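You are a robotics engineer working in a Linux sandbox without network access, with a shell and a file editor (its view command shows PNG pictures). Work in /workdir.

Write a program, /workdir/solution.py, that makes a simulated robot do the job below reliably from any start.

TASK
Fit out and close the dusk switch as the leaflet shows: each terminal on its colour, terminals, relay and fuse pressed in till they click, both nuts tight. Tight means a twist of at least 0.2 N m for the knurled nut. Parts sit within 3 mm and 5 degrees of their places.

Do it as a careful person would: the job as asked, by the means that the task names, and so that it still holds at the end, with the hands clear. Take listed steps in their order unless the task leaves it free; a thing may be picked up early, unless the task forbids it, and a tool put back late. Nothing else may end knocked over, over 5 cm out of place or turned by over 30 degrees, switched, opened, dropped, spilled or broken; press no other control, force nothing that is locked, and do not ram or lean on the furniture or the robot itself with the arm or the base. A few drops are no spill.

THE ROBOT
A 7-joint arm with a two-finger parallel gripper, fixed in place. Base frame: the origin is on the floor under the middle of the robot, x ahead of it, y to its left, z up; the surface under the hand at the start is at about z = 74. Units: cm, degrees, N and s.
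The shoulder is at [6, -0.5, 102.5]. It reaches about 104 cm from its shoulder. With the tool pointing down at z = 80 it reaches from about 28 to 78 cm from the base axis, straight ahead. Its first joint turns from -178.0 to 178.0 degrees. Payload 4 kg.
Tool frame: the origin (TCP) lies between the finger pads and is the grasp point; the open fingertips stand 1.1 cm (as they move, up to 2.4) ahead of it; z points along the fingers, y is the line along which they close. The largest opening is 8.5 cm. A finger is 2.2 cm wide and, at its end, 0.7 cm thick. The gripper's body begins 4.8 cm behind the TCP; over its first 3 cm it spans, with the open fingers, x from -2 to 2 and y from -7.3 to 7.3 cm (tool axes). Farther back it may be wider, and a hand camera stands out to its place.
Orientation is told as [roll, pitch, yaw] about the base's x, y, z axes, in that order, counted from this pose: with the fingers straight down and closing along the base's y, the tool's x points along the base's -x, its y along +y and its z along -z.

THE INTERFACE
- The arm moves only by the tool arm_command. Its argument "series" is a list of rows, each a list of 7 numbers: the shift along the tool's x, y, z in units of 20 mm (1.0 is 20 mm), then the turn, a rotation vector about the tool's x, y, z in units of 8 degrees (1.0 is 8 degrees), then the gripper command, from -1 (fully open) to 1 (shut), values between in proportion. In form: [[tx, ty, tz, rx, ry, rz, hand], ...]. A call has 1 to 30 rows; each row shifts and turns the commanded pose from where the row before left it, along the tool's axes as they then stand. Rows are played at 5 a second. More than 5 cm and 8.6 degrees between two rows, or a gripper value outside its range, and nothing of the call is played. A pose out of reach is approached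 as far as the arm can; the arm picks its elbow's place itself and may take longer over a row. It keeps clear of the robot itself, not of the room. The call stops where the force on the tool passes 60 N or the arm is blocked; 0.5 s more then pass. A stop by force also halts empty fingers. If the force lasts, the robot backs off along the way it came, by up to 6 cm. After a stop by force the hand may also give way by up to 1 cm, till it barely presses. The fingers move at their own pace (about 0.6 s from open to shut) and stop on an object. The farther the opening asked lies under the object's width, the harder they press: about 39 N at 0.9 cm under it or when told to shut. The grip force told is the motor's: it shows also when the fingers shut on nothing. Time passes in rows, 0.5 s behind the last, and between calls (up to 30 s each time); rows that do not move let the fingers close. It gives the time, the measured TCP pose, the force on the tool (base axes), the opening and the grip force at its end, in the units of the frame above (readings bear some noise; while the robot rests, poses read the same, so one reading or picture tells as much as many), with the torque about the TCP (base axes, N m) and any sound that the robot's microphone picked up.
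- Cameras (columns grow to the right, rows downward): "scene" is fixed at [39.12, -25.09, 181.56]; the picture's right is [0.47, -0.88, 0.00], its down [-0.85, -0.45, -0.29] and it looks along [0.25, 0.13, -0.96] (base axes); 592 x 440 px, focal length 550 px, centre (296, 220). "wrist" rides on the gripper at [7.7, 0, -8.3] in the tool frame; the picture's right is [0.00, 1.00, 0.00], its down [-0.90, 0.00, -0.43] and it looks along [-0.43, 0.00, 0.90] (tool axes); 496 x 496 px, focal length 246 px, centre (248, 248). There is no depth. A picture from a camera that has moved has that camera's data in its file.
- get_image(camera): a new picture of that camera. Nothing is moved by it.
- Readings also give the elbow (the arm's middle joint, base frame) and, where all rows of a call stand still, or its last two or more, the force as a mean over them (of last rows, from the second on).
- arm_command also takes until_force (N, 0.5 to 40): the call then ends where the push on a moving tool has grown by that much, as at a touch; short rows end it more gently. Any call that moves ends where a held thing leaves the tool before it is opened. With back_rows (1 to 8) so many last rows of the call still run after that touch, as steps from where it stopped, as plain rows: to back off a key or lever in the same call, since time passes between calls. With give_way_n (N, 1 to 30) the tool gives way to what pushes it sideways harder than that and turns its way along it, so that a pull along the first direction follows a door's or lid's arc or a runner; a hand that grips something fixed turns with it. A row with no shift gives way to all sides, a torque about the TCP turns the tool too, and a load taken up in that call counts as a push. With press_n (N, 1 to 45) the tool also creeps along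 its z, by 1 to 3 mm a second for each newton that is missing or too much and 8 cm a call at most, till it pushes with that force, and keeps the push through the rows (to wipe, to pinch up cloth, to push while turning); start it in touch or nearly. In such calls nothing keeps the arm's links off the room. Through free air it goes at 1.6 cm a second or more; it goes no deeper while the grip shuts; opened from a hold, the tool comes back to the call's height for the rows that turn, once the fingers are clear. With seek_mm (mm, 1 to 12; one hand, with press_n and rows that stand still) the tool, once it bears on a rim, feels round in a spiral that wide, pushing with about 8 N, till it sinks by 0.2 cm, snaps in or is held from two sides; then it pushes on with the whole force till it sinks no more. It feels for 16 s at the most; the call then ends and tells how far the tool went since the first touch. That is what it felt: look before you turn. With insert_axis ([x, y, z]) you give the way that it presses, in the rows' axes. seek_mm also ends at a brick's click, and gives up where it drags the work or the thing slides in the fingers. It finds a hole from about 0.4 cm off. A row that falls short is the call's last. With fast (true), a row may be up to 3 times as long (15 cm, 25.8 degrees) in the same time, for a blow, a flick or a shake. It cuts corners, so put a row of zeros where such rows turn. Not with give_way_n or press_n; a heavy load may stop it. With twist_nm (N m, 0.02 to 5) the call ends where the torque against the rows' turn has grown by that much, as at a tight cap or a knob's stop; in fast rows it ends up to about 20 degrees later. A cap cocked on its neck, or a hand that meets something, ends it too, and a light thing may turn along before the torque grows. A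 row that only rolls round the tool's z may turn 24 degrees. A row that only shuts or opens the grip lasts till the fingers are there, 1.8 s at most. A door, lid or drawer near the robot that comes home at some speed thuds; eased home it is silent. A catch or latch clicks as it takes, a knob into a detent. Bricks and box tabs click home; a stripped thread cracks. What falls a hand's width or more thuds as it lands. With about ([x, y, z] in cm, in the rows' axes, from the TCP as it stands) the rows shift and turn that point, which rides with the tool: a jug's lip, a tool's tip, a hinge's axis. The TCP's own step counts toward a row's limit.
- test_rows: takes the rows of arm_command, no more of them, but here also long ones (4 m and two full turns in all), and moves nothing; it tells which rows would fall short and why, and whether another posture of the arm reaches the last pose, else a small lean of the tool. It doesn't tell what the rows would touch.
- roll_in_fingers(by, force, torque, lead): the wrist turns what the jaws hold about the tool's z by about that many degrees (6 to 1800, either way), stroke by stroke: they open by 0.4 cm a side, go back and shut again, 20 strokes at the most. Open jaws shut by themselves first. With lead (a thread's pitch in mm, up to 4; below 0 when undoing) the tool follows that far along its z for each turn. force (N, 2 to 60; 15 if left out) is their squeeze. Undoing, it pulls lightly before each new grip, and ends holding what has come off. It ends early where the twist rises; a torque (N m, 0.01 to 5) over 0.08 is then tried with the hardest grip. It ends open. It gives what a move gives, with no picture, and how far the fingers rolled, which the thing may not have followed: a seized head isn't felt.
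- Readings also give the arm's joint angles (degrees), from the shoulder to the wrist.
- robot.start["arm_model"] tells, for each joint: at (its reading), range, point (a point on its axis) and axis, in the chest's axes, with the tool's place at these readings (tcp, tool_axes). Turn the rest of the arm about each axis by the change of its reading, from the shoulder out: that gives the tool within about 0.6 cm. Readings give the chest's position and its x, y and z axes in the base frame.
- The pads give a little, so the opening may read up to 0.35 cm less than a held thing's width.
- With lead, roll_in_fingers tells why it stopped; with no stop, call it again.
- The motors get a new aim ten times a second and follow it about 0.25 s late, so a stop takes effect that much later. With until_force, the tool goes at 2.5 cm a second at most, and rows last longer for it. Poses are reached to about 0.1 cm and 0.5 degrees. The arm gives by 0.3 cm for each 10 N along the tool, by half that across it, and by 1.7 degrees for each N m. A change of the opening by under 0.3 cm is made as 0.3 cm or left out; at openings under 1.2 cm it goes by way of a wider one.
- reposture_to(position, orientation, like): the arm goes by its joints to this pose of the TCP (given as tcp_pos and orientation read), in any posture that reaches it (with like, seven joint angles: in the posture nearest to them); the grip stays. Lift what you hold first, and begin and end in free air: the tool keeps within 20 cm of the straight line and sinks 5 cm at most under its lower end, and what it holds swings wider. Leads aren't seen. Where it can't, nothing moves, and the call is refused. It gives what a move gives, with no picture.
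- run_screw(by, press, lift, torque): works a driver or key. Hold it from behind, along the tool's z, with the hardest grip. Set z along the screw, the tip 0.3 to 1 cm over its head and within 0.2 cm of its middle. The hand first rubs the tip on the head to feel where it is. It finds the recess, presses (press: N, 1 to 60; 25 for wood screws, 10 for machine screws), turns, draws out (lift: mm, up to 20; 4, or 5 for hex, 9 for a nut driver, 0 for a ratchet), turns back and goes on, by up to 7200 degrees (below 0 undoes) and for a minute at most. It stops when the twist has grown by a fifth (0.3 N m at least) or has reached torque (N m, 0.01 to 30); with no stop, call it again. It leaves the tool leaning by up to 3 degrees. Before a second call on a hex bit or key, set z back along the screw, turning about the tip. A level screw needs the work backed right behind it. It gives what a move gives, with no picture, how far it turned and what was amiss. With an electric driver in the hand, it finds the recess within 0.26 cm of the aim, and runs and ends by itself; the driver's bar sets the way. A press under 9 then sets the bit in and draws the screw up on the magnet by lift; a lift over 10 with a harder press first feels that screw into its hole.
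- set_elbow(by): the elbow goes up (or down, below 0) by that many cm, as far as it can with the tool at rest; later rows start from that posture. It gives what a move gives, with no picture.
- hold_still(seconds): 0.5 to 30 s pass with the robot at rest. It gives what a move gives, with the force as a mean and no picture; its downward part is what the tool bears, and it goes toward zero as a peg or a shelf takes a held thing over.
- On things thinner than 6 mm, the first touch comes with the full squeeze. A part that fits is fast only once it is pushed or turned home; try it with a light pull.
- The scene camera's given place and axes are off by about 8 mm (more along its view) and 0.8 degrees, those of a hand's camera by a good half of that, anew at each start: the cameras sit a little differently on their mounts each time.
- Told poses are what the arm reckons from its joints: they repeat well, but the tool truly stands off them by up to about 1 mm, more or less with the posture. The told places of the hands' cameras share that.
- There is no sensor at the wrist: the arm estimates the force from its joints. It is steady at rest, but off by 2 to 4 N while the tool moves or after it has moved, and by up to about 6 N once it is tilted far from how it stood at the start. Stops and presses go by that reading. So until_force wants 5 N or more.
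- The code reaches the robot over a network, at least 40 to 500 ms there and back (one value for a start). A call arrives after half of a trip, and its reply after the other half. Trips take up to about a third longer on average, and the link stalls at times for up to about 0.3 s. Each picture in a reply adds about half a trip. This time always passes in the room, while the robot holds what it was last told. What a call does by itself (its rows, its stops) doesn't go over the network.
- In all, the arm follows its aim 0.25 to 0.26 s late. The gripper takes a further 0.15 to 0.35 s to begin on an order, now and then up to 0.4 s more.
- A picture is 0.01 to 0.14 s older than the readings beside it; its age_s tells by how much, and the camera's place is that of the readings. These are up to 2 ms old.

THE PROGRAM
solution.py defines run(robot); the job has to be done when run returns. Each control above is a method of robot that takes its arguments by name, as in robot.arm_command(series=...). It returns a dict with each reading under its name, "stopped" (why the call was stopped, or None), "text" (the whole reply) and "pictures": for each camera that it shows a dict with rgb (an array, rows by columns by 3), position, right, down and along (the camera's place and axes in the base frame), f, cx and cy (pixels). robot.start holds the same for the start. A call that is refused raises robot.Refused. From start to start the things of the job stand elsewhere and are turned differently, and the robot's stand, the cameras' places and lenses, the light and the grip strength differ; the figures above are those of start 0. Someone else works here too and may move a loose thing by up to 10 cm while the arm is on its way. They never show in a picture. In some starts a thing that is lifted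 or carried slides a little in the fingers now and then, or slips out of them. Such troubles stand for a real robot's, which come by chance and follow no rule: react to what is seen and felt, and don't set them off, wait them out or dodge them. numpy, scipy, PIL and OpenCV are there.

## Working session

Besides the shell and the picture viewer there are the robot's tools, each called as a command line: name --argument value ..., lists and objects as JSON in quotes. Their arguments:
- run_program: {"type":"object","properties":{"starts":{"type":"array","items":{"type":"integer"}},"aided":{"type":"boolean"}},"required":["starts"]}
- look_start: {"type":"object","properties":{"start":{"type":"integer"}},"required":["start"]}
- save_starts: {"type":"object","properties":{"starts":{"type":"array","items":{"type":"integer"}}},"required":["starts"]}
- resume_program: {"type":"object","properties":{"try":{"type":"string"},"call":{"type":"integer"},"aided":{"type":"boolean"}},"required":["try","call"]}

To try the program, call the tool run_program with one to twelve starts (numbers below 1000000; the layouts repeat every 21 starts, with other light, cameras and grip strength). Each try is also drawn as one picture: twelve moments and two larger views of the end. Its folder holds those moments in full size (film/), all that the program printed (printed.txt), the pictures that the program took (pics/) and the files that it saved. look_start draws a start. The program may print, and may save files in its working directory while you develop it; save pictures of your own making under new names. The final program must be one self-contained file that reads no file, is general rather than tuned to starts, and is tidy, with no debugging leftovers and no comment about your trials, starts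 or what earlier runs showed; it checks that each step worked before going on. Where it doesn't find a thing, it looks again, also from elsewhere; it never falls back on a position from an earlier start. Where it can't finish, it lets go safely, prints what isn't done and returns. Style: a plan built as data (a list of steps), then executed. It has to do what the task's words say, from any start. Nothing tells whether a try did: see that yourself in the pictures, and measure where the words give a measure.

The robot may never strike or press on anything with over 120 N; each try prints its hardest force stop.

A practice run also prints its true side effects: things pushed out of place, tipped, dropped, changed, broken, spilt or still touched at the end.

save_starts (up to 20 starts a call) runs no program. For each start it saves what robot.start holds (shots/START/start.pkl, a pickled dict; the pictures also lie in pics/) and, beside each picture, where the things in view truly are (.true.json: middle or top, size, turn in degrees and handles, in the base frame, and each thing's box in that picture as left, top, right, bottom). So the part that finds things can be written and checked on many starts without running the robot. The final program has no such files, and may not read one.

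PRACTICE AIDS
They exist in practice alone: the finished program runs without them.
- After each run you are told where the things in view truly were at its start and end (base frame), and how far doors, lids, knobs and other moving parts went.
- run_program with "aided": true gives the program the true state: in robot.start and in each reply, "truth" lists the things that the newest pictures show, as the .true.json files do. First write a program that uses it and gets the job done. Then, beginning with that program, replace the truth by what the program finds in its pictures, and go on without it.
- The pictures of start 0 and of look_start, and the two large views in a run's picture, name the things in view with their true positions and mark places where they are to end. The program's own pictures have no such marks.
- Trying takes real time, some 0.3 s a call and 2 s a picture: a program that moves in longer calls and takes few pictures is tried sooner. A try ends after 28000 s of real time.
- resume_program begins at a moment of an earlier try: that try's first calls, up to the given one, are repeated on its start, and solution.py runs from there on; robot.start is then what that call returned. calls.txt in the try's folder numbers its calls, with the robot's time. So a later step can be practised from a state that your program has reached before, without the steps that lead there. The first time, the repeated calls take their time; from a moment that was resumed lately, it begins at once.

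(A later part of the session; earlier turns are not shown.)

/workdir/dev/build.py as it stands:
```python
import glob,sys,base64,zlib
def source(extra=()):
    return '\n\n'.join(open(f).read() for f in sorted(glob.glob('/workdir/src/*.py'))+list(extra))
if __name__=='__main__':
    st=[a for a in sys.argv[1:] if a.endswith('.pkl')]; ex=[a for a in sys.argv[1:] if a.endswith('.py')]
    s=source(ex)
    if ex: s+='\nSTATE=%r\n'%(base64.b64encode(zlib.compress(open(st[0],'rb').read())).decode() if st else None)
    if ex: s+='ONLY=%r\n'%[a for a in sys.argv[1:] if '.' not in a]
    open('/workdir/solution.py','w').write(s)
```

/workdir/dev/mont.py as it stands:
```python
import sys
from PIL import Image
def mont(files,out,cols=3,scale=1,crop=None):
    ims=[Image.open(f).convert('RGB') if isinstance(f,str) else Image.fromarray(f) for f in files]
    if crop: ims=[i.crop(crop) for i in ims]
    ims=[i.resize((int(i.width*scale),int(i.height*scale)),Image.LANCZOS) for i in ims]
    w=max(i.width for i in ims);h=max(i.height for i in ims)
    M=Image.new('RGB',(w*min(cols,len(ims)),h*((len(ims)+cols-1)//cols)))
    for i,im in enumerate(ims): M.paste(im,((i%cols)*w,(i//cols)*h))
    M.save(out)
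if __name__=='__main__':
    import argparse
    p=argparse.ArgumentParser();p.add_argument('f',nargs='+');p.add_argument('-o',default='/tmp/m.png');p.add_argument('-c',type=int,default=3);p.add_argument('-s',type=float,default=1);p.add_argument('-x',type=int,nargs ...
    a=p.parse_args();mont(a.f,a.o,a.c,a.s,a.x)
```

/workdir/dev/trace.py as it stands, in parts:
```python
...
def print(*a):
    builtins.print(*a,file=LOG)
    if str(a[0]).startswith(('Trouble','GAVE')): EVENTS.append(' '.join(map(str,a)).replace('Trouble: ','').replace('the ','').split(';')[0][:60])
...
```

View /tmp/m.png

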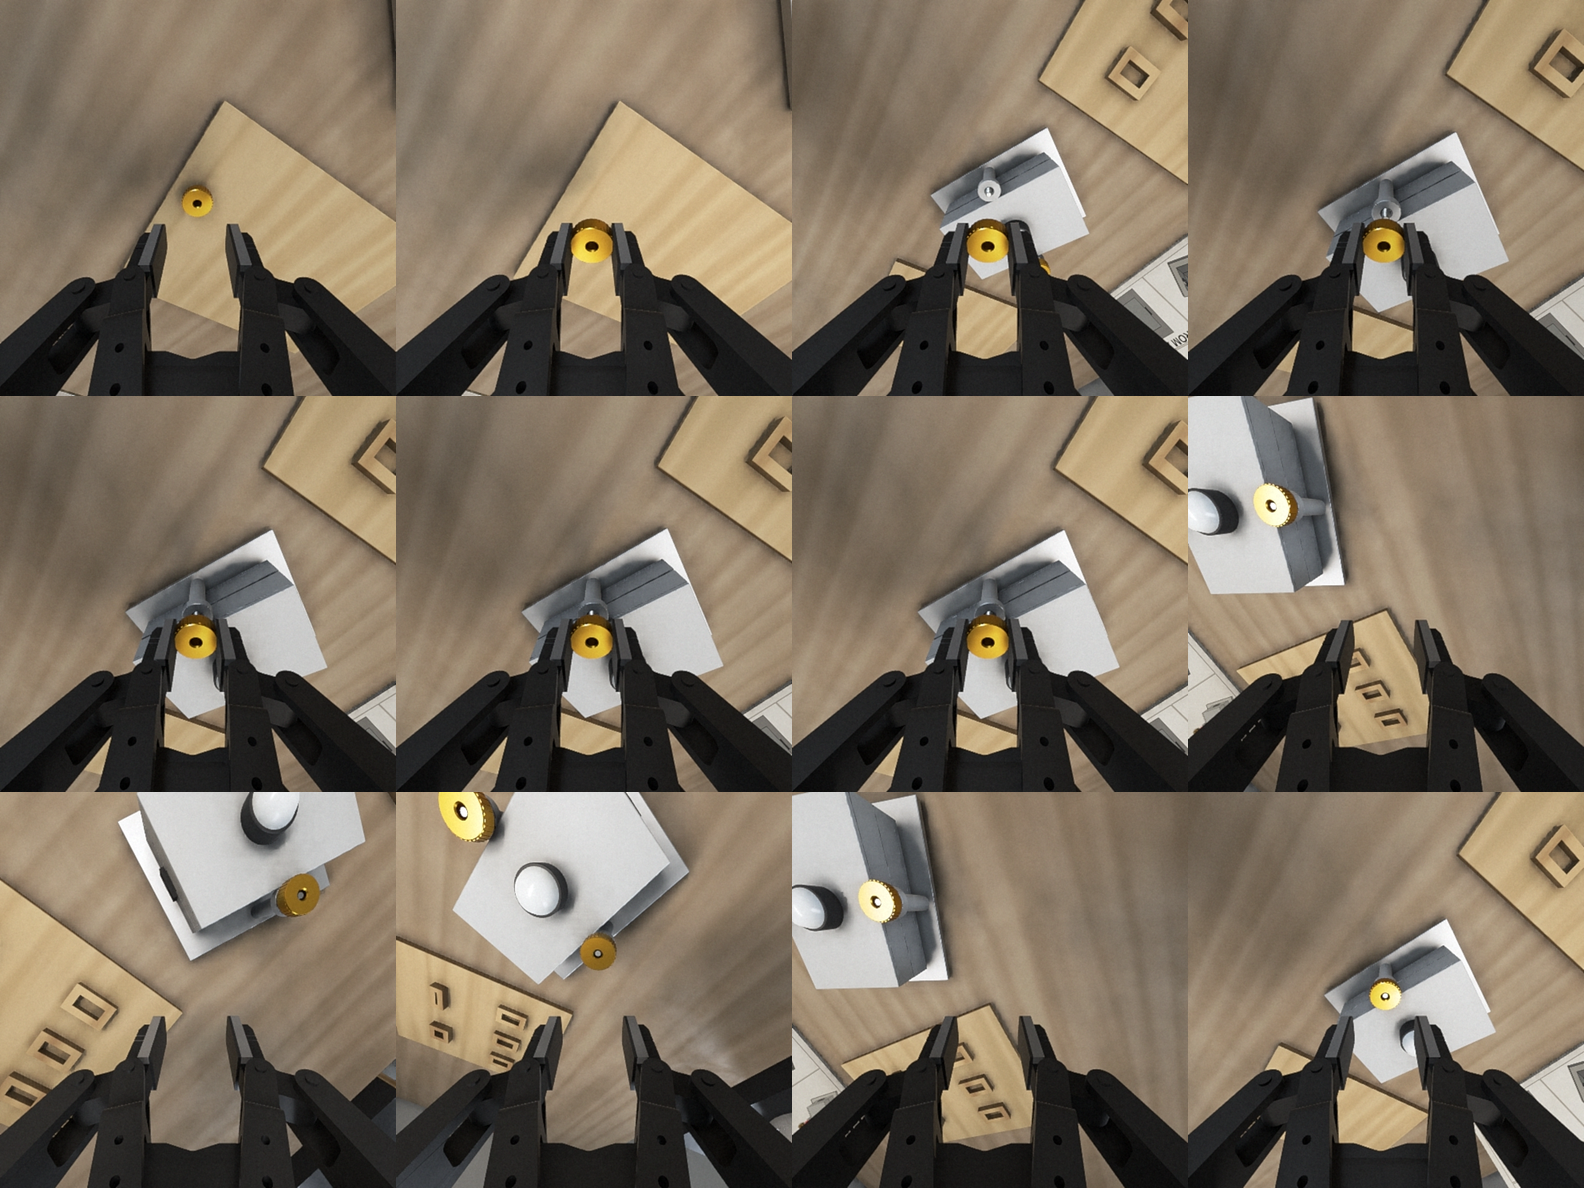

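```bash
cd /workdir; cp solution.py /tmp/solution_031.py; cat > solution.py <<'EOF'
KEEP=('tcp_pos','orientation','wrist_force','moment','gripper_width','stopped')
def show(tag,r):
    print(tag,[r.get(k) for k in KEEP[:-1]])
    print('   ',' / '.join(l for l in r['text'].split('\n') if l.split(':')[0] not in KEEP[:-1]+('clock','finger_force','joint angles','elbow','chest position','chest axes'))[:700])
def truth(robot):
    r=robot.get_image(camera='wrist'); t=r.get('truth') or []
    r=robot.get_image(camera='scene'); t+=r.get('truth') or []
    print('    ',[(x['name'],x['centre'],x.get('turn'),x.get('tilt')) for x in t if 'nut' in x['name'] or 'case' in x['name']])
def run(robot):
    show('start',robot.start); truth(robot)
    for k in range(8):
        show(k,robot.roll_in_fingers(by=1800,force=15,torque=0.35,lead=1.0)); truth(robot)
EOF
```

```text
(no output)
```

resume_program --try "031_start20" --call 1128 --aided true

```text
start 20: the program ran to its end; ended at 2445 s after 26 calls; force stops 0; side effects: none; picture: runs/032_start20/film.png
truly, at the start (base frame, cm): dusk switch case middle [57.2, -14.0, 78.0], turned -116.0 degrees; slide-in grommet middle [62.3, -35.3, 75.9], turned -45.0 degrees; slide-in grommet middle [49.5, -45.4, 75.9], turned -37.0 degrees; sensor lid middle [74.8, -46.3, 77.6], turned 175.0 degrees; rail terminal middle [74.7, 17.7, 75.5], turned 82.0 degrees; rail terminal middle [61.5, 22.3, 75.5], turned 86.0 degrees; rail terminal middle [61.6, 17.6, 75.5], turned -76.0 degrees; plug-in relay middle [53.1, 2.7, 76.0], turned 75.0 degrees; plug-in fuse middle [57.9, 0.9, 75.3], turned -165.0 degrees; knurled nut middle [51.1, -39.8, 75.6], turned -161.0 degrees; knurled nut middle [60.6, -50.5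, 75.6], turned -138.0 degrees; electrics board middle [64.0, 11.7, 75.0], turned -86.0 degrees
truly, at the end (base frame, cm): dusk switch case middle [57.1, -14.0, 78.0], turned -116.0 degrees; slide-in grommet middle [54.2, -20.1, 77.0], turned 65.0 degrees; sensor lid middle [57.2, -14.0, 80.7], turned -116.0 degrees; knurled nut middle [52.1, -11.6, 81.5], turned -163.0 degrees; knurled nut middle [62.2, -16.4, 81.5], turned 50.0 degrees; electrics board middle [64.0, 11.7, 75.0], turned -86.0 degrees; closing board middle [62.9, -42.0, 74.4], turned -85.0 degrees; dusk switch leaflet middle [92.0, -5.7, 87.3], turned -90.0 degrees
2] / fingers rolled: 1.0 / strokes: 2 / stopped: the twist at the wrist rose to the torque asked for
     [('dusk switch case', [57.2, -14.0, 78.0], None, 0), ('knurled nut', [52.1, -11.6, 81.5], None, 0), ('knurled nut', [62.2, -16.4, 81.5], None, 0), ('dusk switch case', [57.2, -14.0, 78.0], None, 0), ('knurled nut', [52.1, -11.6, 81.5], None, 0), ('knurled nut', [62.2, -16.4, 81.5], None, 0)]
4 [[52.16, -11.57, 83.25], [0.0, 0.1, 58.7], [0.8, -0.7, -0.8], [0.13, 0.15, 0.0], 3.81]
    mean force: [0.78, -0.73, -0.77] / fingers rolled: 1.0 / strokes: 2 / stopped: the twist at the wrist rose to the torque asked for
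     [('dusk switch case', [57.2, -14.0, 78.0], None, 0), ('knurled nut', [52.1, -11.6, 81.5], None, 0), ('knurled nut', [62.2, -16.4, 81.5], None, 0), ('dusk switch case', [57.2, -14.0, 78.0], None, 0), ('knurled nut', [52.1, -11.6, 81.5], None, 0), ('knurled nut', [62.2, -16.4, 81.5], None, 0)]
5 [[52.15, -11.69, 83.3], [0.1, -0.3, 118.2], [-1.0, -0.7, 0.0], [0.19, -0.19, 0.04], 3.81]
    mean force: [-1.24, -0.25, -0.13] / fingers rolled: 293.0 / strokes: 5 / stopped: the twist at the wrist rose to the torque asked for
     [('dusk switch case', [57.2, -14.0, 78.0], None, 0), ('knurled nut', [52.1, -11.6, 81.5], None, 0), ('knurled nut', [62.2, -16.4, 81.5], None, 0), ('dusk switch case', [57.2, -14.0, 78.0], None, 0), ('knurled nut', [52.1, -11.6, 81.5], None, 0), ('knurled nut', [62.2, -16.4, 81.5], None, 0)]
6 [[52.12, -11.67, 83.31], [-0.1, -0.5, 120.3], [-0.5, 0.1, -0.5], [0.03, -0.03, 0.09], 3.81]
    mean force: [-0.32, 0.24, -0.47] / fingers rolled: 173.0 / strokes: 4 / stopped: the twist at the wrist rose to the torque asked for
     [('dusk switch case', [57.2, -14.0, 78.0], None, 0), ('knurled nut', [52.1, -11.6, 81.5], None, 0), ('knurled nut', [62.2, -16.4, 81.5], None, 0), ('dusk switch case', [57.2, -14.0, 78.0], None, 0), ('knurled nut', [52.1, -11.6, 81.5], None, 0), ('knurled nut', [62.2, -16.4, 81.5], None, 0)]
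7 [[52.03, -11.7, 83.25], [0.1, -0.1, 58.9], [2.0, 0.8, 0.3], [-0.06, 0.26, 0.12], 3.81]
    mean force: [1.97, 0.81, 0.28] / fingers rolled: 409.0 / strokes: 7 / stopped: the twist at the wrist rose to the torque asked for
     [('dusk switch case', [57.1, -14.0, 78.0], None, 0), ('knurled nut', [52.1, -11.6, 81.5], None, 0), ('knurled nut', [62.2, -16.4, 81.5], None, 0), ('dusk switch case', [57.1, -14.0, 78.0], None, 0), ('knurled nut', [52.1, -11.6, 81.5], None, 0), ('knurled nut', [62.2, -16.4, 81.5], None, 0)]
```

```bash
cd /workdir; cut -c1-330 runs/032_start20/printed.txt | sed "s/'dusk switch case'/C/g; s/'knurled nut'/N/g; s/, None//g"; cp /tmp/solution_031.py solution.py
```

```text
start [[52.17, -11.68, 84.07], [0.1, 0.2, -56.2], [-0.8, 0.2, -1.0], [0.08, -0.11, 0.21], 2.52]
    joints allow a turn about the tool's z of: [360.0, -90.0] / stopped in row 9: the force on the tool changed by as much as was asked; the commanded pose now lies on the row's line, as far along as the tool got
     [(C, [57.2, -14.0, 78.0], 0), (N, [52.2, -11.6, 82.1], 0), (N, [62.3, -16.4, 81.5], 0), (C, [57.2, -14.0, 78.0], 0), (N, [52.2, -11.6, 82.1], 0), (N, [62.3, -16.4, 81.5], 0)]
0 [[52.13, -11.64, 83.68], [0.1, -0.5, -7.0], [0.1, -0.2, 1.1], [0.16, -0.02, 0.04], 3.81]
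    mean force: [-0.09, -0.4, 1.0] / fingers rolled: 1030.0 / strokes: 6
     [(C, [57.2, -14.0, 78.0], 0), (N, [52.2, -11.6, 81.9], 0), (N, [62.2, -16.4, 81.5], 0), (C, [57.2, -14.0, 78.0], 0), (N, [52.2, -11.6, 81.9], 0), (N, [62.2, -16.4, 81.5], 0)]
1 [[52.08, -11.57, 83.43], [-0.8, -0.3, -46.4], [-0.8, 0.2, 2.1], [-0.07, -0.19, 0.04], 3.81]
    mean force: [-0.91, 0.12, 2.05] / fingers rolled: 760.0 / strokes: 5
     [(C, [57.2, -14.0, 78.0], 0), (N, [52.1, -11.6, 81.6], 0), (N, [62.2, -16.4, 81.5], 0), (C, [57.2, -14.0, 78.0], 0), (N, [52.1, -11.6, 81.6], 0), (N, [62.2, -16.4, 81.5], 0)]
2 [[52.1, -11.62, 83.28], [0.0, 0.2, 66.0], [1.4, -1.0, 0.1], [0.19, 0.22, 0.11], 3.81]
    mean force: [1.39, -0.97, 0.25] / fingers rolled: 428.0 / strokes: 7
     [(C, [57.2, -14.0, 78.0], 0), (N, [52.1, -11.6, 81.5], 0), (N, [62.2, -16.4, 81.5], 0), (C, [57.2, -14.0, 78.0], 0), (N, [52.1, -11.6, 81.5], 0), (N, [62.2, -16.4, 81.5], 0)]
3 [[52.14, -11.6, 83.25], [0.0, 0.1, 59.6], [0.5, 0.9, -0.2], [0.08, 0.05, 0.1], 3.81]
    mean force: [0.48, 0.9, -0.32] / fingers rolled: 1.0 / strokes: 2 / stopped: the twist at the wrist rose to the torque asked for
     [(C, [57.2, -14.0, 78.0], 0), (N, [52.1, -11.6, 81.5], 0), (N, [62.2, -16.4, 81.5], 0), (C, [57.2, -14.0, 78.0], 0), (N, [52.1, -11.6, 81.5], 0), (N, [62.2, -16.4, 81.5], 0)]
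4 [[52.16, -11.57, 83.25], [0.0, 0.1, 58.7], [0.8, -0.7, -0.8], [0.13, 0.15, 0.0], 3.81]
    mean force: [0.78, -0.73, -0.77] / fingers rolled: 1.0 / strokes: 2 / stopped: the twist at the wrist rose to the torque asked for
     [(C, [57.2, -14.0, 78.0], 0), (N, [52.1, -11.6, 81.5], 0), (N, [62.2, -16.4, 81.5], 0), (C, [57.2, -14.0, 78.0], 0), (N, [52.1, -11.6, 81.5], 0), (N, [62.2, -16.4, 81.5], 0)]
5 [[52.15, -11.69, 83.3], [0.1, -0.3, 118.2], [-1.0, -0.7, 0.0], [0.19, -0.19, 0.04], 3.81]
    mean force: [-1.24, -0.25, -0.13] / fingers rolled: 293.0 / strokes: 5 / stopped: the twist at the wrist rose to the torque asked for
     [(C, [57.2, -14.0, 78.0], 0), (N, [52.1, -11.6, 81.5], 0), (N, [62.2, -16.4, 81.5], 0), (C, [57.2, -14.0, 78.0], 0), (N, [52.1, -11.6, 81.5], 0), (N, [62.2, -16.4, 81.5], 0)]
6 [[52.12, -11.67, 83.31], [-0.1, -0.5, 120.3], [-0.5, 0.1, -0.5], [0.03, -0.03, 0.09], 3.81]
    mean force: [-0.32, 0.24, -0.47] / fingers rolled: 173.0 / strokes: 4 / stopped: the twist at the wrist rose to the torque asked for
     [(C, [57.2, -14.0, 78.0], 0), (N, [52.1, -11.6, 81.5], 0), (N, [62.2, -16.4, 81.5], 0), (C, [57.2, -14.0, 78.0], 0), (N, [52.1, -11.6, 81.5], 0), (N, [62.2, -16.4, 81.5], 0)]
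7 [[52.03, -11.7, 83.25], [0.1, -0.1, 58.9], [2.0, 0.8, 0.3], [-0.06, 0.26, 0.12], 3.81]
    mean force: [1.97, 0.81, 0.28] / fingers rolled: 409.0 / strokes: 7 / stopped: the twist at the wrist rose to the torque asked for
     [(C, [57.1, -14.0, 78.0], 0), (N, [52.1, -11.6, 81.5], 0), (N, [62.2, -16.4, 81.5], 0), (C, [57.1, -14.0, 78.0], 0), (N, [52.1, -11.6, 81.5], 0), (N, [62.2, -16.4, 81.5], 0)]
```

```bash
cd /workdir; cat > solution.py <<'EOF'
KEEP=('tcp_pos','orientation','wrist_force','moment','gripper_width','stopped')
def show(tag,r):
    print(tag,[r.get(k) for k in KEEP[:-1]])
    print('   ',' / '.join(l for l in r['text'].split('\n') if l.split(':')[0] not in KEEP[:-1]+('clock','finger_force','elbow','chest position','chest axes'))[:700])
def truth(robot):
    r=robot.get_image(camera='wrist'); t=r.get('truth') or []
    print('    ',[(x['name'][:5],x['centre'],x.get('tilt')) for x in t if 'nut' in x['name'] or 'case' in x['name']])
def run(robot):
    show('start',robot.start)
    for k in range(3):
        show(k,robot.roll_in_fingers(by=1800,force=15,torque=0.35,lead=1.0))
    truth(robot)
EOF
```

```text
(no output)
```

resume_program --try "031_start20" --call 1131 --aided true

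```text
start 20: the program ran to its end; ended at 2310 s after 4 calls; force stops 0; side effects: none; picture: runs/033_start20/film.png
truly, at the start (base frame, cm): dusk switch case middle [57.2, -14.0, 78.0], turned -116.0 degrees; slide-in grommet middle [62.3, -35.3, 75.9], turned -45.0 degrees; slide-in grommet middle [49.5, -45.4, 75.9], turned -37.0 degrees; sensor lid middle [74.8, -46.3, 77.6], turned 175.0 degrees; rail terminal middle [74.7, 17.7, 75.5], turned 82.0 degrees; rail terminal middle [61.5, 22.3, 75.5], turned 86.0 degrees; rail terminal middle [61.6, 17.6, 75.5], turned -76.0 degrees; plug-in relay middle [53.1, 2.7, 76.0], turned 75.0 degrees; plug-in fuse middle [57.9, 0.9, 75.3], turned -165.0 degrees; knurled nut middle [51.1, -39.8, 75.6], turned -161.0 degrees; knurled nut middle [60.6, -50.5, 75.6], turned -138.0 degrees; electrics board middle [64.0, 11.7, 75.0], turned -86.0 degrees
truly, at the end (base frame, cm): dusk switch case middle [58.0, -15.2, 78.0], turned -109.0 degrees; slide-in grommet middle [55.8, -21.7, 77.0], turned 71.0 degrees; sensor lid middle [58.0, -15.3, 80.7], turned -109.0 degrees; knurled nut middle [52.7, -13.5, 81.5], turned -156.0 degrees; knurled nut middle [63.3, -17.0, 81.5], turned 57.0 degrees; electrics board middle [64.0, 11.7, 75.0], turned -86.0 degrees; closing board middle [62.9, -42.0, 74.4], turned -85.0 degrees; dusk switch leaflet middle [92.0, -5.7, 87.3], turned -90.0 degrees
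start [[52.0, -11.12, 83.21], [0.1, 1.3, 109.2], [-0.1, 1.0, 0.8], [-0.06, 0.08, 0.15], 0.0]
    mean force: [-0.17, 0.98, 0.8] / joint angles: [29.4, 62.6, 81.8, 100.8, -63.8, 76.6, -4.3] / fingers rolled: 361.0 / strokes: 6 / stopped: the grip shut on nothing
0 [[52.0, -11.12, 83.21], [0.1, 1.3, 109.2], [-0.2, 1.1, 0.9], [-0.06, 0.07, 0.16], 0.0]
    mean force: [-0.18, 1.0, 0.83] / joint angles: [29.4, 62.6, 81.8, 100.8, -63.8, 76.6, -4.3] / fingers rolled: 0.0 / strokes: 0 / stopped: the jaws are shut, and hold nothing
1 [[52.0, -11.12, 83.21], [0.1, 1.3, 109.2], [-0.2, 1.0, 0.9], [-0.06, 0.07, 0.16], 0.0]
    mean force: [-0.18, 1.0, 0.85] / joint angles: [29.4, 62.6, 81.8, 100.8, -63.8, 76.6, -4.3] / fingers rolled: 0.0 / strokes: 0 / stopped: the jaws are shut, and hold nothing
2 [[52.0, -11.12, 83.21], [0.1, 1.3, 109.2], [-0.2, 1.0, 0.9], [-0.07, 0.08, 0.16], 0.0]
    mean force: [-0.17, 1.0, 0.85] / joint angles: [29.4, 62.6, 81.8, 100.8, -63.8, 76.6, -4.3] / fingers rolled: 0.0 / strokes: 0 / stopped: the jaws are shut, and hold nothing
     [('dusk ', [58.0, -15.2, 78.0], 0), ('knurl', [52.7, -13.5, 81.5], 0), ('knurl', [63.3, -17.0, 81.5], 0)]
```

```bash
cd /workdir; cp /tmp/solution_031.py solution.py; cat runs/033_start20/printed.txt | cut -c1-600; cat dev/fake.py dev/env.py
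```

```text
start [[52.0, -11.12, 83.21], [0.1, 1.3, 109.2], [-0.1, 1.0, 0.8], [-0.06, 0.08, 0.15], 0.0]
    mean force: [-0.17, 0.98, 0.8] / joint angles: [29.4, 62.6, 81.8, 100.8, -63.8, 76.6, -4.3] / fingers rolled: 361.0 / strokes: 6 / stopped: the grip shut on nothing
0 [[52.0, -11.12, 83.21], [0.1, 1.3, 109.2], [-0.2, 1.1, 0.9], [-0.06, 0.07, 0.16], 0.0]
    mean force: [-0.18, 1.0, 0.83] / joint angles: [29.4, 62.6, 81.8, 100.8, -63.8, 76.6, -4.3] / fingers rolled: 0.0 / strokes: 0 / stopped: the jaws are shut, and hold nothing
1 [[52.0, -11.12, 83.21], [0.1, 1.3, 109.2], [-0.2, 1.0, 0.9], [-0.06, 0.07, 0.16], 0.0]
    mean force: [-0.18, 1.0, 0.85] / joint angles: [29.4, 62.6, 81.8, 100.8, -63.8, 76.6, -4.3] / fingers rolled: 0.0 / strokes: 0 / stopped: the jaws are shut, and hold nothing
2 [[52.0, -11.12, 83.21], [0.1, 1.3, 109.2], [-0.2, 1.0, 0.9], [-0.07, 0.08, 0.16], 0.0]
    mean force: [-0.17, 1.0, 0.85] / joint angles: [29.4, 62.6, 81.8, 100.8, -63.8, 76.6, -4.3] / fingers rolled: 0.0 / strokes: 0 / stopped: the jaws are shut, and hold nothing
     [('dusk ', [58.0, -15.2, 78.0], 0), ('knurl', [52.7, -13.5, 81.5], 0), ('knurl', [63.3, -17.0, 81.5], 0)]
from env import *
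class FakeRobot:
    class Refused(Exception): pass
    def __init__(s,start): s.start=start; s.log=[]
    def reposture_to(s,position,orientation,like):
        s.log.append(np.round(like)); return {'tcp_pos':position,'orientation':orientation,'joint angles':like,'gripper_width':3.8,'stopped':None}
def fake_arm(st,w,q,opening=3.8):
    a=Arm(FakeRobot(st['start']),w); T=a.kinematics.forward(np.array([q]))[0][0]
    a.reading={'tcp_pos':T[:3,3],'orientation':Rotation.from_matrix((T@DOWN)[:3,:3]).as_euler('xyz',degrees=True),'joint angles':q,'gripper_width':opening,'stopped':None}
    return a
import sys,pickle,glob,json,time,os; sys.path.insert(0,'/workdir/dev')
import build; open('/tmp/sol_dev.py','w').write(build.source()); sys.path.insert(0,'/tmp')
sys.dont_write_bytecode=True
from sol_dev import *
import sol_dev as S
from mont import mont
np.set_printoptions(precision=2,suppress=True,linewidth=170)
def draw(view,items,s=3,half=60,centre=None):
    c=view.pixels(items[0][1][:3,3] if centre is None else np.array(centre,float))
    A=np.array([[s,0,(half-c[0])*s],[0,s,(half-c[1])*s]])
    im=cv2.warpAffine(np.clip(view.rgb*(0.75+0.25*view.free[...,None]),0,255).astype('u1'),A,(int(2*half*s),int(2*half*s)),flags=cv2.INTER_CUBIC)
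    for sh,T in items:
        P,_=sh.seen_from(apply(inv(T),view.eye))
        for u in view.pixels(apply(T,P))@A[:,:2].T+A[:,2]:
            cv2.circle(im,tuple(np.round(np.clip(u,-1e4,1e4)).astype(int)),0 if s<4 else 1,(255,0,255),-1)
    return im
def loadrun(d,cam=None):
    log,truth=pickle.load(open(d+'/log.pkl','rb')); cam=cam or Camera()
    F=sorted(glob.glob(d+'/pics/*wrist.png'))[1:]; assert len(F)==len(log),(len(F),len(log))
    class Lazy(dict):
        def __missing__(s,k):
            p=json.load(open(s['f'][:-4]+'.json')); p['rgb']=cv2.imread(s['f'])[...,::-1].copy()
            s['v']=View(p,cam,s['tool'],s['opening']); return s['v']
    return [Lazy(l,f=f) for l,f in zip(log,F)],truth,cam
RUNS=sorted(glob.glob('/workdir/runs/00[56]_start*'),key=lambda d:int(d.split('start')[1]))
SHAPES={'case':CASE,'leaflet':LEAFLET,'lid':LID,'electrics board':ELECTRICS_BOARD,'closing board':CLOSING_BOARD}
def setup(d):
    L,tr,cam=loadrun(d); seat,grey,P=pickle.load(open('/workdir/dev/big.pkl','rb'))[d]; cam.seat,cam.grey=seat,grey
    w=World()
    for k,T in P.items(): w.put(k,SHAPES[k],T)
    w.middle=P['case'][:3,3]
    return L,tr,cam,w
NAMES={'rail terminal':(TERMINAL_KIND,['red','yellow','black']),'plug-in relay':(RELAY_KIND,['blue']),'plug-in fuse':(FUSE_KIND,['green']),'slide-in grommet':(GROMMET_KIND,['black']),'knurled nut':(NUT_KIND,['yellow'])}

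def pic(f,cam,opening=2.4):
    p=json.load(open(f[:-4]+'.json')); p['rgb']=cv2.imread(f)[...,::-1].copy()
    T=pose(Rotation.from_matrix(np.array([p['right'],p['down'],p['along']]).T).as_matrix(),p['position'])
    return View(p,cam,T@inv(CAMERA_IN_TOOL),opening)
def state(f):
    st=pickle.load(open(f,'rb')); cam=Camera(); cam.seat,cam.grey=st['seat'],st['grey']; w=World()
    for k,T in st['world'].items(): w.put(k,{**SHAPES,**{k:p.kind.shape for k,p in PARTS.items()}}[k],T)
    w.middle=st['world']['case'][:3,3]; return st,cam,w
```

```bash
cd /workdir; echo; cat runs/02[0-9]*/log.txt runs/02[0-9]*/printed.txt 2>/dev/null | grep ' roll ' | sed -e 's/.*strokes: [0-9]*//' | cut -c1-120 | sort | uniq -c | sort -rn | head -20; grep -l "shut on nothing" runs/*/log.txt runs/*/printed.txt
```

```text
    250 
    244  / stopped: the twist at the wrist rose to the torque asked for
      7  / stopped: the jaws are shut, and hold nothing
      1  / stopped: the grip shut on nothing
      1  / stopped: it turns too hard, or the strokes slip, at about 0.34 N m
runs/023_start0/log.txt
runs/033_start20/printed.txt
```

```bash
cd /workdir; for r in 028_start60 028_start61 028_start63 028_start64 028_start65 028_start66; do grep -E ' roll |inspect (first|second) nut.*incase' runs/$r/log.txt | sed -e "s/{[^}]*}//; s/mean force[^/]*\///; s/the twist at the wrist //" | cut -c1-190; echo; done
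```

```text
 #1038 roll  [56.86  1.07 84.24] F [0. 1. 1.] w 3.84 fingers rolled: 820.0 / strokes: 6
 #1039 roll  [56.87  1.07 84.21] F [0. 0. 0.] w 3.84 fingers rolled: 720.0 / strokes: 5
 #1040 roll  [56.9   0.99 84.17] F [ 0. -0.  0.] w 3.81 fingers rolled: 656.0 / strokes: 6 / stopped: rose to the torque asked for
 #1041 roll  [56.9   1.02 84.16] F [0. 1. 1.] w 3.81 fingers rolled: 1.0 / strokes: 2 / stopped: rose to the torque asked for
#1049 inspect first nut m0.91/2 d[-0.07 -0.01 -0.41] lean0.0 incase[-0.    5.61  7.66] yaw105.3 true[ 0.09 -0.02 -0.07] tilt0
 #1099 roll  [ 58.24 -10.26  84.1 ] F [1. 0. 0.] w 3.84 fingers rolled: 820.0 / strokes: 6
 #1100 roll  [ 58.33 -10.35  84.07] F [-1.  1. -1.] w 3.84 fingers rolled: 720.0 / strokes: 5
 #1101 roll  [ 58.25 -10.3   84.05] F [0. 0. 0.] w 3.84 fingers rolled: 568.0 / strokes: 8 / stopped: rose to the torque asked for
 #1102 roll  [ 58.27 -10.31  84.05] F [-0.  1. -1.] w 3.84 fingers rolled: 1.0 / strokes: 2 / stopped: rose to the torque asked for
#1112 inspect second nut m0.93/2 d[-0.   -0.02 -0.39] lean0.0 incase[ 0.04 -5.58  7.8 ] yaw125.2 true[ 0.02  0.03 -0.07] tilt0

 #1150 roll  [ 64.65 -33.83  83.83] F [ 0.  0. -1.] w 3.81 fingers rolled: 840.0 / strokes: 6
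 #1151 roll  [ 64.68 -33.8   83.67] F [ 1.  0. -1.] w 3.81 fingers rolled: 900.0 / strokes: 6
 #1152 roll  [ 64.64 -33.79  83.52] F [-0. -1. -1.] w 3.81 fingers rolled: 450.0 / strokes: 5 / stopped: rose to the torque asked for
 #1153 roll  [ 64.64 -33.79  83.52] F [-0. -1. -1.] w 3.81 fingers rolled: 2.0 / strokes: 2 / stopped: rose to the torque asked for
#1162 inspect first nut m0.88/2 d[0.01 0.04 0.05] lean0.0 incase[-0.01  5.6   7.75] yaw-120.6 true[ 0.03 -0.02 -0.04] tilt0
 #1226 roll  [ 53.88 -30.96  83.9 ] F [-0.  0. -0.] w 3.81 fingers rolled: 1010.0 / strokes: 6
 #1227 roll  [ 53.84 -30.88  83.73] F [ 0.  1. -1.] w 3.81 fingers rolled: 890.0 / strokes: 6
 #1228 roll  [ 53.81 -30.96  83.66] F [ 0. -0. -1.] w 3.84 fingers rolled: 311.0 / strokes: 6 / stopped: rose to the torque asked for
 #1229 roll  [ 53.81 -30.93  83.68] F [ 1. -0. -2.] w 3.84 fingers rolled: 140.0 / strokes: 4 / stopped: rose to the torque asked for
#1237 inspect second nut m0.88/2 d[-0.04  0.05 -0.12] lean0.0 incase[ 0.01 -5.62  7.76] yaw-109.5 true[-0.02 -0.01  0.01] tilt0

 #1010 roll  [ 64.4  -15.1   84.35] F [-1.  1.  2.] w 3.84 fingers rolled: 910.0 / strokes: 6
 #1011 roll  [ 64.45 -15.18  84.16] F [-2.  1.  2.] w 3.84 fingers rolled: 900.0 / strokes: 6
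 #1012 roll  [ 64.48 -15.2   84.05] F [-1.  1.  2.] w 3.84 fingers rolled: 389.0 / strokes: 5 / stopped: rose to the torque asked for
 #1013 roll  [ 64.48 -15.19  84.05] F [-1. -0.  2.] w 3.84 fingers rolled: 1.0 / strokes: 2 / stopped: rose to the torque asked for
#1022 inspect first nut m0.91/2 d[ 0.02  0.01 -0.16] lean0.0 incase[-0.03  5.63  7.75] yaw131.8 true[-0.01 -0.05  0.06] tilt0
 #1087 roll  [54.6  -9.9  83.88] F [-2.  0.  1.] w 3.92 fingers rolled: 1030.0 / strokes: 6
 #1088 roll  [54.55 -9.93 83.74] F [-1.  0.  2.] w 3.84 fingers rolled: 730.0 / strokes: 5
 #1089 roll  [54.56 -9.97 83.71] F [-1. -0.  2.] w 3.84 fingers rolled: 428.0 / strokes: 8
 #1090 roll  [54.56 -9.97 83.72] F [-0.  1.  2.] w 3.84 fingers rolled: 2.0 / strokes: 2 / stopped: rose to the torque asked for
 #1091 roll  [54.56 -9.95 83.73] F [-2. -2.  3.] w 3.84 fingers rolled: 1.0 / strokes: 2 / stopped: rose to the torque asked for
#1099 inspect second nut m0.92/2 d[ 0.06  0.17 -0.25] lean0.0 incase[-0.   -5.56  7.8 ] yaw-162.6 true[-0.09 -0.    0.06] tilt0

 #974 roll  [67.95 -8.07 84.02] F [-1. -1.  1.] w 3.92 fingers rolled: 1030.0 / strokes: 6
 #975 roll  [67.97 -8.04 83.81] F [ 0. -1.  0.] w 3.83 fingers rolled: 910.0 / strokes: 6
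 #976 roll  [67.93 -8.05 83.76] F [-2.  0.  0.] w 3.83 fingers rolled: 234.0 / strokes: 4 / stopped: rose to the torque asked for
 #977 roll  [67.93 -8.05 83.77] F [ 0. -1.  0.] w 3.83 fingers rolled: 1.0 / strokes: 2 / stopped: rose to the torque asked for
#985 inspect first nut m0.94/2 d[ 0.05  0.02 -0.17] lean0.0 incase[-0.09  5.52  7.81] yaw-45.8 true[ 0.04  0.03 -0.05] tilt0
 #1079 roll  [63.77  2.33 83.92] F [-2. -1. -1.] w 3.92 fingers rolled: 790.0 / strokes: 5
 #1080 roll  [63.8   2.31 83.9 ] F [-1. -2.  0.] w 3.83 fingers rolled: 720.0 / strokes: 5
 #1081 roll  [63.76  2.39 83.79] F [ 1. -2. -0.] w 3.83 fingers rolled: 610.0 / strokes: 6 / stopped: rose to the torque asked for
 #1082 roll  [63.77  2.38 83.79] F [ 1.  0. -1.] w 3.83 fingers rolled: 1.0 / strokes: 2 / stopped: rose to the torque asked for
#1090 inspect second nut m0.87/2 d[-0.01 -0.07 -0.23] lean0.0 incase[-0.08 -5.68  7.79] yaw-96.2 true[ 0.03  0.05 -0.04] tilt0

 #1006 roll  [63.72 -2.99 84.3 ] F [-2. -1.  0.] w 3.8 fingers rolled: 930.0 / strokes: 6
 #1007 roll  [63.73 -2.92 84.11] F [-2. -1. -1.] w 3.8 fingers rolled: 900.0 / strokes: 6
 #1008 roll  [63.74 -2.93 84.04] F [ 0. -1. -1.] w 3.8 fingers rolled: 322.0 / strokes: 4 / stopped: rose to the torque asked for
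 #1009 roll  [63.74 -2.94 84.05] F [-2. -1.  0.] w 3.8 fingers rolled: 1.0 / strokes: 2 / stopped: rose to the torque asked for
#1017 inspect first nut m0.94/2 d[-0.06  0.02 -0.23] lean0.0 incase[-0.02  5.6   7.78] yaw-157.8 true[-0.08 -0.1  -0.05] tilt0
 #1080 roll  [ 69.85 -12.33  84.01] F [-2.  0. -1.] w 3.8 fingers rolled: 1000.0 / strokes: 6
 #1081 roll  [ 69.8  -12.29  83.8 ] F [-1. -2. -1.] w 3.8 fingers rolled: 900.0 / strokes: 6
 #1082 roll  [ 69.83 -12.29  83.8 ] F [-2. -0. -0.] w 3.8 fingers rolled: 270.0 / strokes: 4 / stopped: rose to the torque asked for
 #1083 roll  [ 69.85 -12.35  83.82] F [-3. -2. -1.] w 3.84 fingers rolled: 2.0 / strokes: 2 / stopped: rose to the torque asked for
#1092 inspect second nut m0.94/2 d[ 0.02  0.06 -0.19] lean0.0 incase[ 0.02 -5.61  7.85] yaw107.9 true[-0.08 -0.12 -0.11] tilt0

 #1133 roll  [ 64.17 -20.91  84.  ] F [-1.  2.  1.] w 3.88 fingers rolled: 1030.0 / strokes: 6
 #1134 roll  [ 64.02 -20.89  83.86] F [1. 2. 1.] w 3.84 fingers rolled: 910.0 / strokes: 6
 #1135 roll  [ 64.09 -20.97  83.79] F [ 0.  2. -1.] w 3.8 fingers rolled: 245.0 / strokes: 4 / stopped: rose to the torque asked for
 #1136 roll  [ 64.1  -20.99  83.8 ] F [-0.  2.  0.] w 3.8 fingers rolled: 2.0 / strokes: 2 / stopped: rose to the torque asked for
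#1144 inspect first nut m0.92/2 d[ 0.05  0.05 -0.19] lean0.0 incase[-0.06  5.57  7.73] yaw-51.3 true[-0.03 -0.11 -0.03] tilt0
 #1240 roll  [62.56 -9.88 83.9 ] F [ 0.  1. -0.] w 3.88 fingers rolled: 910.0 / strokes: 6
 #1241 roll  [62.64 -9.87 83.76] F [ 0.  2. -0.] w 3.88 fingers rolled: 720.0 / strokes: 5
 #1242 roll  [62.53 -9.8  83.69] F [2. 2. 0.] w 3.84 fingers rolled: 502.0 / strokes: 7 / stopped: rose to the torque asked for
 #1243 roll  [62.58 -9.75 83.68] F [ 1.  2. -2.] w 3.88 fingers rolled: 2.0 / strokes: 2 / stopped: rose to the torque asked for
#1251 inspect second nut m0.87/2 d[-0.07 -0.06 -0.11] lean2.1 incase[-0.05 -5.65  7.8 ] yaw-117.8 true[-0.04 -0.   -0.05] tilt0
```

```bash
cd /workdir; grep -n -B6 -A40 "shut on nothing" runs/023_start0/log.txt | sed -e "s/{[^}]*}//; s/mean force[^/]*\///; s/the twist at the wrist //" | cut -c1-200; python3 - <<'EOF'
import glob,re,numpy as np
rows=[]
for f in glob.glob('/workdir/runs/0[12]*/log.txt')+glob.glob('/workdir/runs/0[12]*/printed.txt'):
    cur=[]
    for l in open(f):
        m=re.match(r" #\d+ roll .*?\} \[(.*?)\].*rolled: (\S+) / strokes: (\d+)(.*)",l)
        if m: cur.append((np.array(m[1].split(),float),float(m[2]),int(m[3]),'torque' in m[4]))
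        elif cur: rows.append((f,cur)); cur=[]
print(len(rows))
import collections
print(collections.Counter(len(c) for f,c in rows))
print('last',np.sort([c[-1][1] for f,c in rows])[-25:])
print('z',np.percentile([c[-1][0][2] for f,c in rows],[0,10,50,90,100]))
for f,c in rows:
    if c[-1][1]>10 or len(c)>4: print(f[14:25],[(int(x[1]),x[2],int(x[3])) for x in c],c[-1][0][2])
EOF
```

```text
311-#2326 sight first nut d[0.02 0.   0.48] ry0.2 e0.28 true[-0.06  0.06  1.1 ] tilt1/0 host d[ 0.01  0.   -0.01] 0.0 e0.70
312-  hold 2.48 2.64 36.2
313-#2330 sight first nut d[0.02 0.   0.  ] ry0.6 e0.25 true[0.01 0.03 1.09] tilt0/0 host d[-0.01 -0.01 -0.01] -0.0 e0.71
314-  goal tool [ 61.4  -21.49  83.92]
315- #2335 arm_  [ 61.44 -21.55  84.79] F [-0.  4.  0.] w 2.48 stopped in row 12: the force on the tool changed by as much as was asked
316-  hold 2.48 2.64 36.3
317: #2336 roll  [ 61.64 -20.41  85.14] F [2. 4. 1.] w 0.0 heard: thud / fingers rolled: 310.0 / strokes: 2 / stopped: the grip shut on nothing
318- #2337 roll  [ 61.64 -20.42  85.14] F [2. 4. 1.] w 0.0 fingers rolled: 0.0 / strokes: 0 / stopped: the jaws are shut, and hold nothing
319- #2338 roll  [ 61.64 -20.42  85.14] F [2. 4. 1.] w 0.0 fingers rolled: 0.0 / strokes: 0 / stopped: the jaws are shut, and hold nothing
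320- #2339 roll  [ 61.64 -20.42  85.14] F [2. 4. 1.] w 0.0 fingers rolled: 0.0 / strokes: 0 / stopped: the jaws are shut, and hold nothing
321- #2340 roll  [ 61.64 -20.42  85.14] F [2. 4. 1.] w 0.0 fingers rolled: 0.0 / strokes: 0 / stopped: the jaws are shut, and hold nothing
322- #2341 roll  [ 61.64 -20.42  85.14] F [2. 4. 1.] w 0.0 fingers rolled: 0.0 / strokes: 0 / stopped: the jaws are shut, and hold nothing
323- #2342 roll  [ 61.64 -20.42  85.14] F [2. 4. 1.] w 0.0 fingers rolled: 0.0 / strokes: 0 / stopped: the jaws are shut, and hold nothing
324- #2343 roll  [ 61.64 -20.42  85.14] F [2. 4. 1.] w 0.0 fingers rolled: 0.0 / strokes: 0 / stopped: the jaws are shut, and hold nothing
325- #2344 arm_  [ 61.72 -20.44  85.06] F [ 2.  3. -0.] w 3.88 
326- #2345 arm_  [ 61.66 -20.3   90.65] F [ 2.  2. -2.] w 3.88 
327-#2357 identify yellow [ 61.72 -20.52  83.02] no
328-#2357 inspect first nut GONE from [ 61.72 -20.52  83.02]
329-Trouble: the first nut isn't in its place
330-#2371 round: case support 0.47 [0.16 0.04] missing ['first nut', 'second nut']
331-#2380 identify yellow [ 64.  -24.   74.9] no
332-#2390 identify yellow [ 67.2 -21.6  74.9] no
333-#2399 identify yellow [ 63.6 -37.6  74.9] no
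334-#2414 identify yellow [ 69.2 -20.   79.6] no
335-#2417 identify yellow [ 59.6 -17.6  79.6] no
336-#2421 identify yellow [ 64.4 -17.6  74.8] no
337-#2430 round: case support 0.61 [0.04 0.26] missing ['first nut', 'second nut']
338-Trouble: the arm didn't arrive: None
339-GAVE UP first nut
340-Trouble: the second nut isn't where it was
341-#2460 round: case support 0.65 [0.09 1.02] missing ['second nut']
342-#2470 identify yellow [ 66.8 -22.   74.9] no
343-#2491 round: case support 0.50 [0.03 0.62] missing ['second nut']
344-#2501 identify yellow [ 66.8 -21.6  74.9] no
345-#2537 round: case support 0.50 [0.06 0.4 ] missing ['second nut']
346-#2547 identify yellow [ 70.  -16.8  74.9] no
347-#2563 identify yellow [ 59.6 -17.6  78. ] no
348-#2567 identify yellow [ 64.8 -17.2  74.8] no
349-Trouble: the second nut isn't where it was
350-#2581 round: case support 0.46 [0.04 0.97] missing ['second nut']
351-#2590 identify yellow [ 72.4 -13.6  74.9] no
352-#2602 identify yellow [ 71.2 -25.6  76.5] no
353-#2617 identify yellow [ 59.2 -17.6  77.2] no
354-#2627 round: case support 0.55 [0.07 0.15] missing ['second nut']
355-#2637 identify yellow [ 66.4 -22.8  74.9] no
356-#2652 identify yellow [ 59.2 -17.2  77.2] no
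357-#2676 round: case support 0.50 [0.15 0.1 ] missing ['second nut']
126
Counter({4: 112, 5: 11, 2: 2, 8: 1})
last [ 15.  21.  22.  22.  22.  22.  29.  31.  31.  58.  60.  60.  60.  87.
  88. 110. 140. 170. 170. 171. 178. 204. 227. 229. 263.]
z [83.16  83.445 83.71  83.965 85.14 ]
028_start71 [(1020, 6, 0), (890, 6, 0), (188, 5, 1), (31, 2, 1)] 83.82
023_start0/ [(310, 2, 0), (0, 0, 0), (0, 0, 0), (0, 0, 0), (0, 0, 0), (0, 0, 0), (0, 0, 0), (0, 0, 0)] 85.14
021_start14 [(910, 6, 0), (900, 6, 0), (289, 5, 0), (58, 4, 1), (0, 2, 1)] 83.86
028_start69 [(780, 5, 0), (720, 5, 0), (572, 9, 1), (22, 2, 1)] 83.81
021_start18 [(790, 5, 0), (900, 6, 0), (396, 8, 1), (22, 2, 1)] 83.72
029_start79 [(1030, 6, 0), (920, 6, 0), (227, 4, 1), (204, 5, 1)] 84.06
028_start70 [(900, 6, 0), (900, 6, 0), (373, 5, 1), (31, 2, 1)] 83.75
028_start61 [(1010, 6, 0), (890, 6, 0), (311, 6, 1), (140, 4, 1)] 83.68
025_start31 [(790, 5, 0), (720, 5, 0), (579, 7, 0), (1, 2, 1), (170, 4, 1)] 83.89
026_start56 [(780, 5, 0), (910, 6, 0), (457, 7, 1), (21, 2, 1)] 83.61
021_start16 [(1020, 6, 0), (900, 6, 0), (306, 4, 1), (22, 2, 1)] 83.74
021_start17 [(930, 6, 0), (720, 5, 0), (423, 6, 0), (31, 2, 1), (29, 2, 1)] 83.77
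026_start58 [(1030, 6, 0), (740, 5, 0), (322, 6, 1), (263, 4, 1)] 83.7
024_start18 [(1010, 6, 0), (900, 6, 0), (244, 4, 1), (227, 6, 1)] 84.2
028_start72 [(770, 5, 0), (900, 6, 0), (400, 6, 0), (18, 2, 1), (1, 2, 1)] 83.67
028_start68 [(930, 6, 0), (900, 6, 0), (291, 4, 1), (60, 3, 1)] 83.77
024_start9/ [(820, 6, 0), (900, 6, 0), (355, 6, 1), (11, 2, 1)] 83.84
028_start63 [(1030, 6, 0), (730, 5, 0), (428, 8, 0), (2, 2, 1), (1, 2, 1)] 83.73
025_start34 [(780, 5, 0), (900, 6, 0), (476, 5, 1), (22, 2, 1)] 83.61
026_start4/ [(810, 6, 0), (900, 6, 0), (540, 6, 0), (11, 2, 1), (171, 4, 1)] 83.66
029_start77 [(890, 6, 0), (720, 5, 0), (596, 6, 0), (121, 3, 1), (60, 3, 1)] 84.27
026_start47 [(1030, 6, 0), (710, 5, 0), (357, 6, 1), (58, 2, 1)] 83.52
021_start13 [(770, 5, 0), (900, 6, 0), (378, 8, 1), (60, 3, 1)] 83.67
029_start73 [(1030, 6, 0), (730, 5, 0), (405, 6, 0), (2, 2, 1), (110, 4, 1)] 83.19
025_start28 [(1030, 6, 0), (740, 5, 0), (430, 6, 0), (1, 2, 1), (87, 4, 1)] 83.69
029_start52 [(1000, 6, 0), (900, 6, 0), (244, 4, 1), (178, 4, 1)] 83.51
029_start76 [(760, 5, 0), (730, 5, 0), (596, 6, 0), (118, 4, 1), (1, 2, 1)] 83.5
025_start27 [(780, 5, 0), (900, 6, 0), (453, 8, 1), (15, 2, 1)] 83.83
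025_start23 [(750, 5, 0), (730, 5, 0), (596, 6, 0), (60, 2, 1), (1, 2, 1)] 83.94
025_start25 [(810, 6, 0), (900, 6, 0), (367, 6, 1), (11, 2, 1)] 83.75
025_start22 [(1030, 6, 0), (900, 6, 0), (227, 4, 1), (88, 5, 1)] 83.61
026_start11 [(1010, 6, 0), (900, 6, 0), (226, 4, 1), (170, 4, 1)] 83.64
024_start17 [(1020, 6, 0), (900, 6, 0), (244, 4, 1), (229, 7, 1)] 83.81
```

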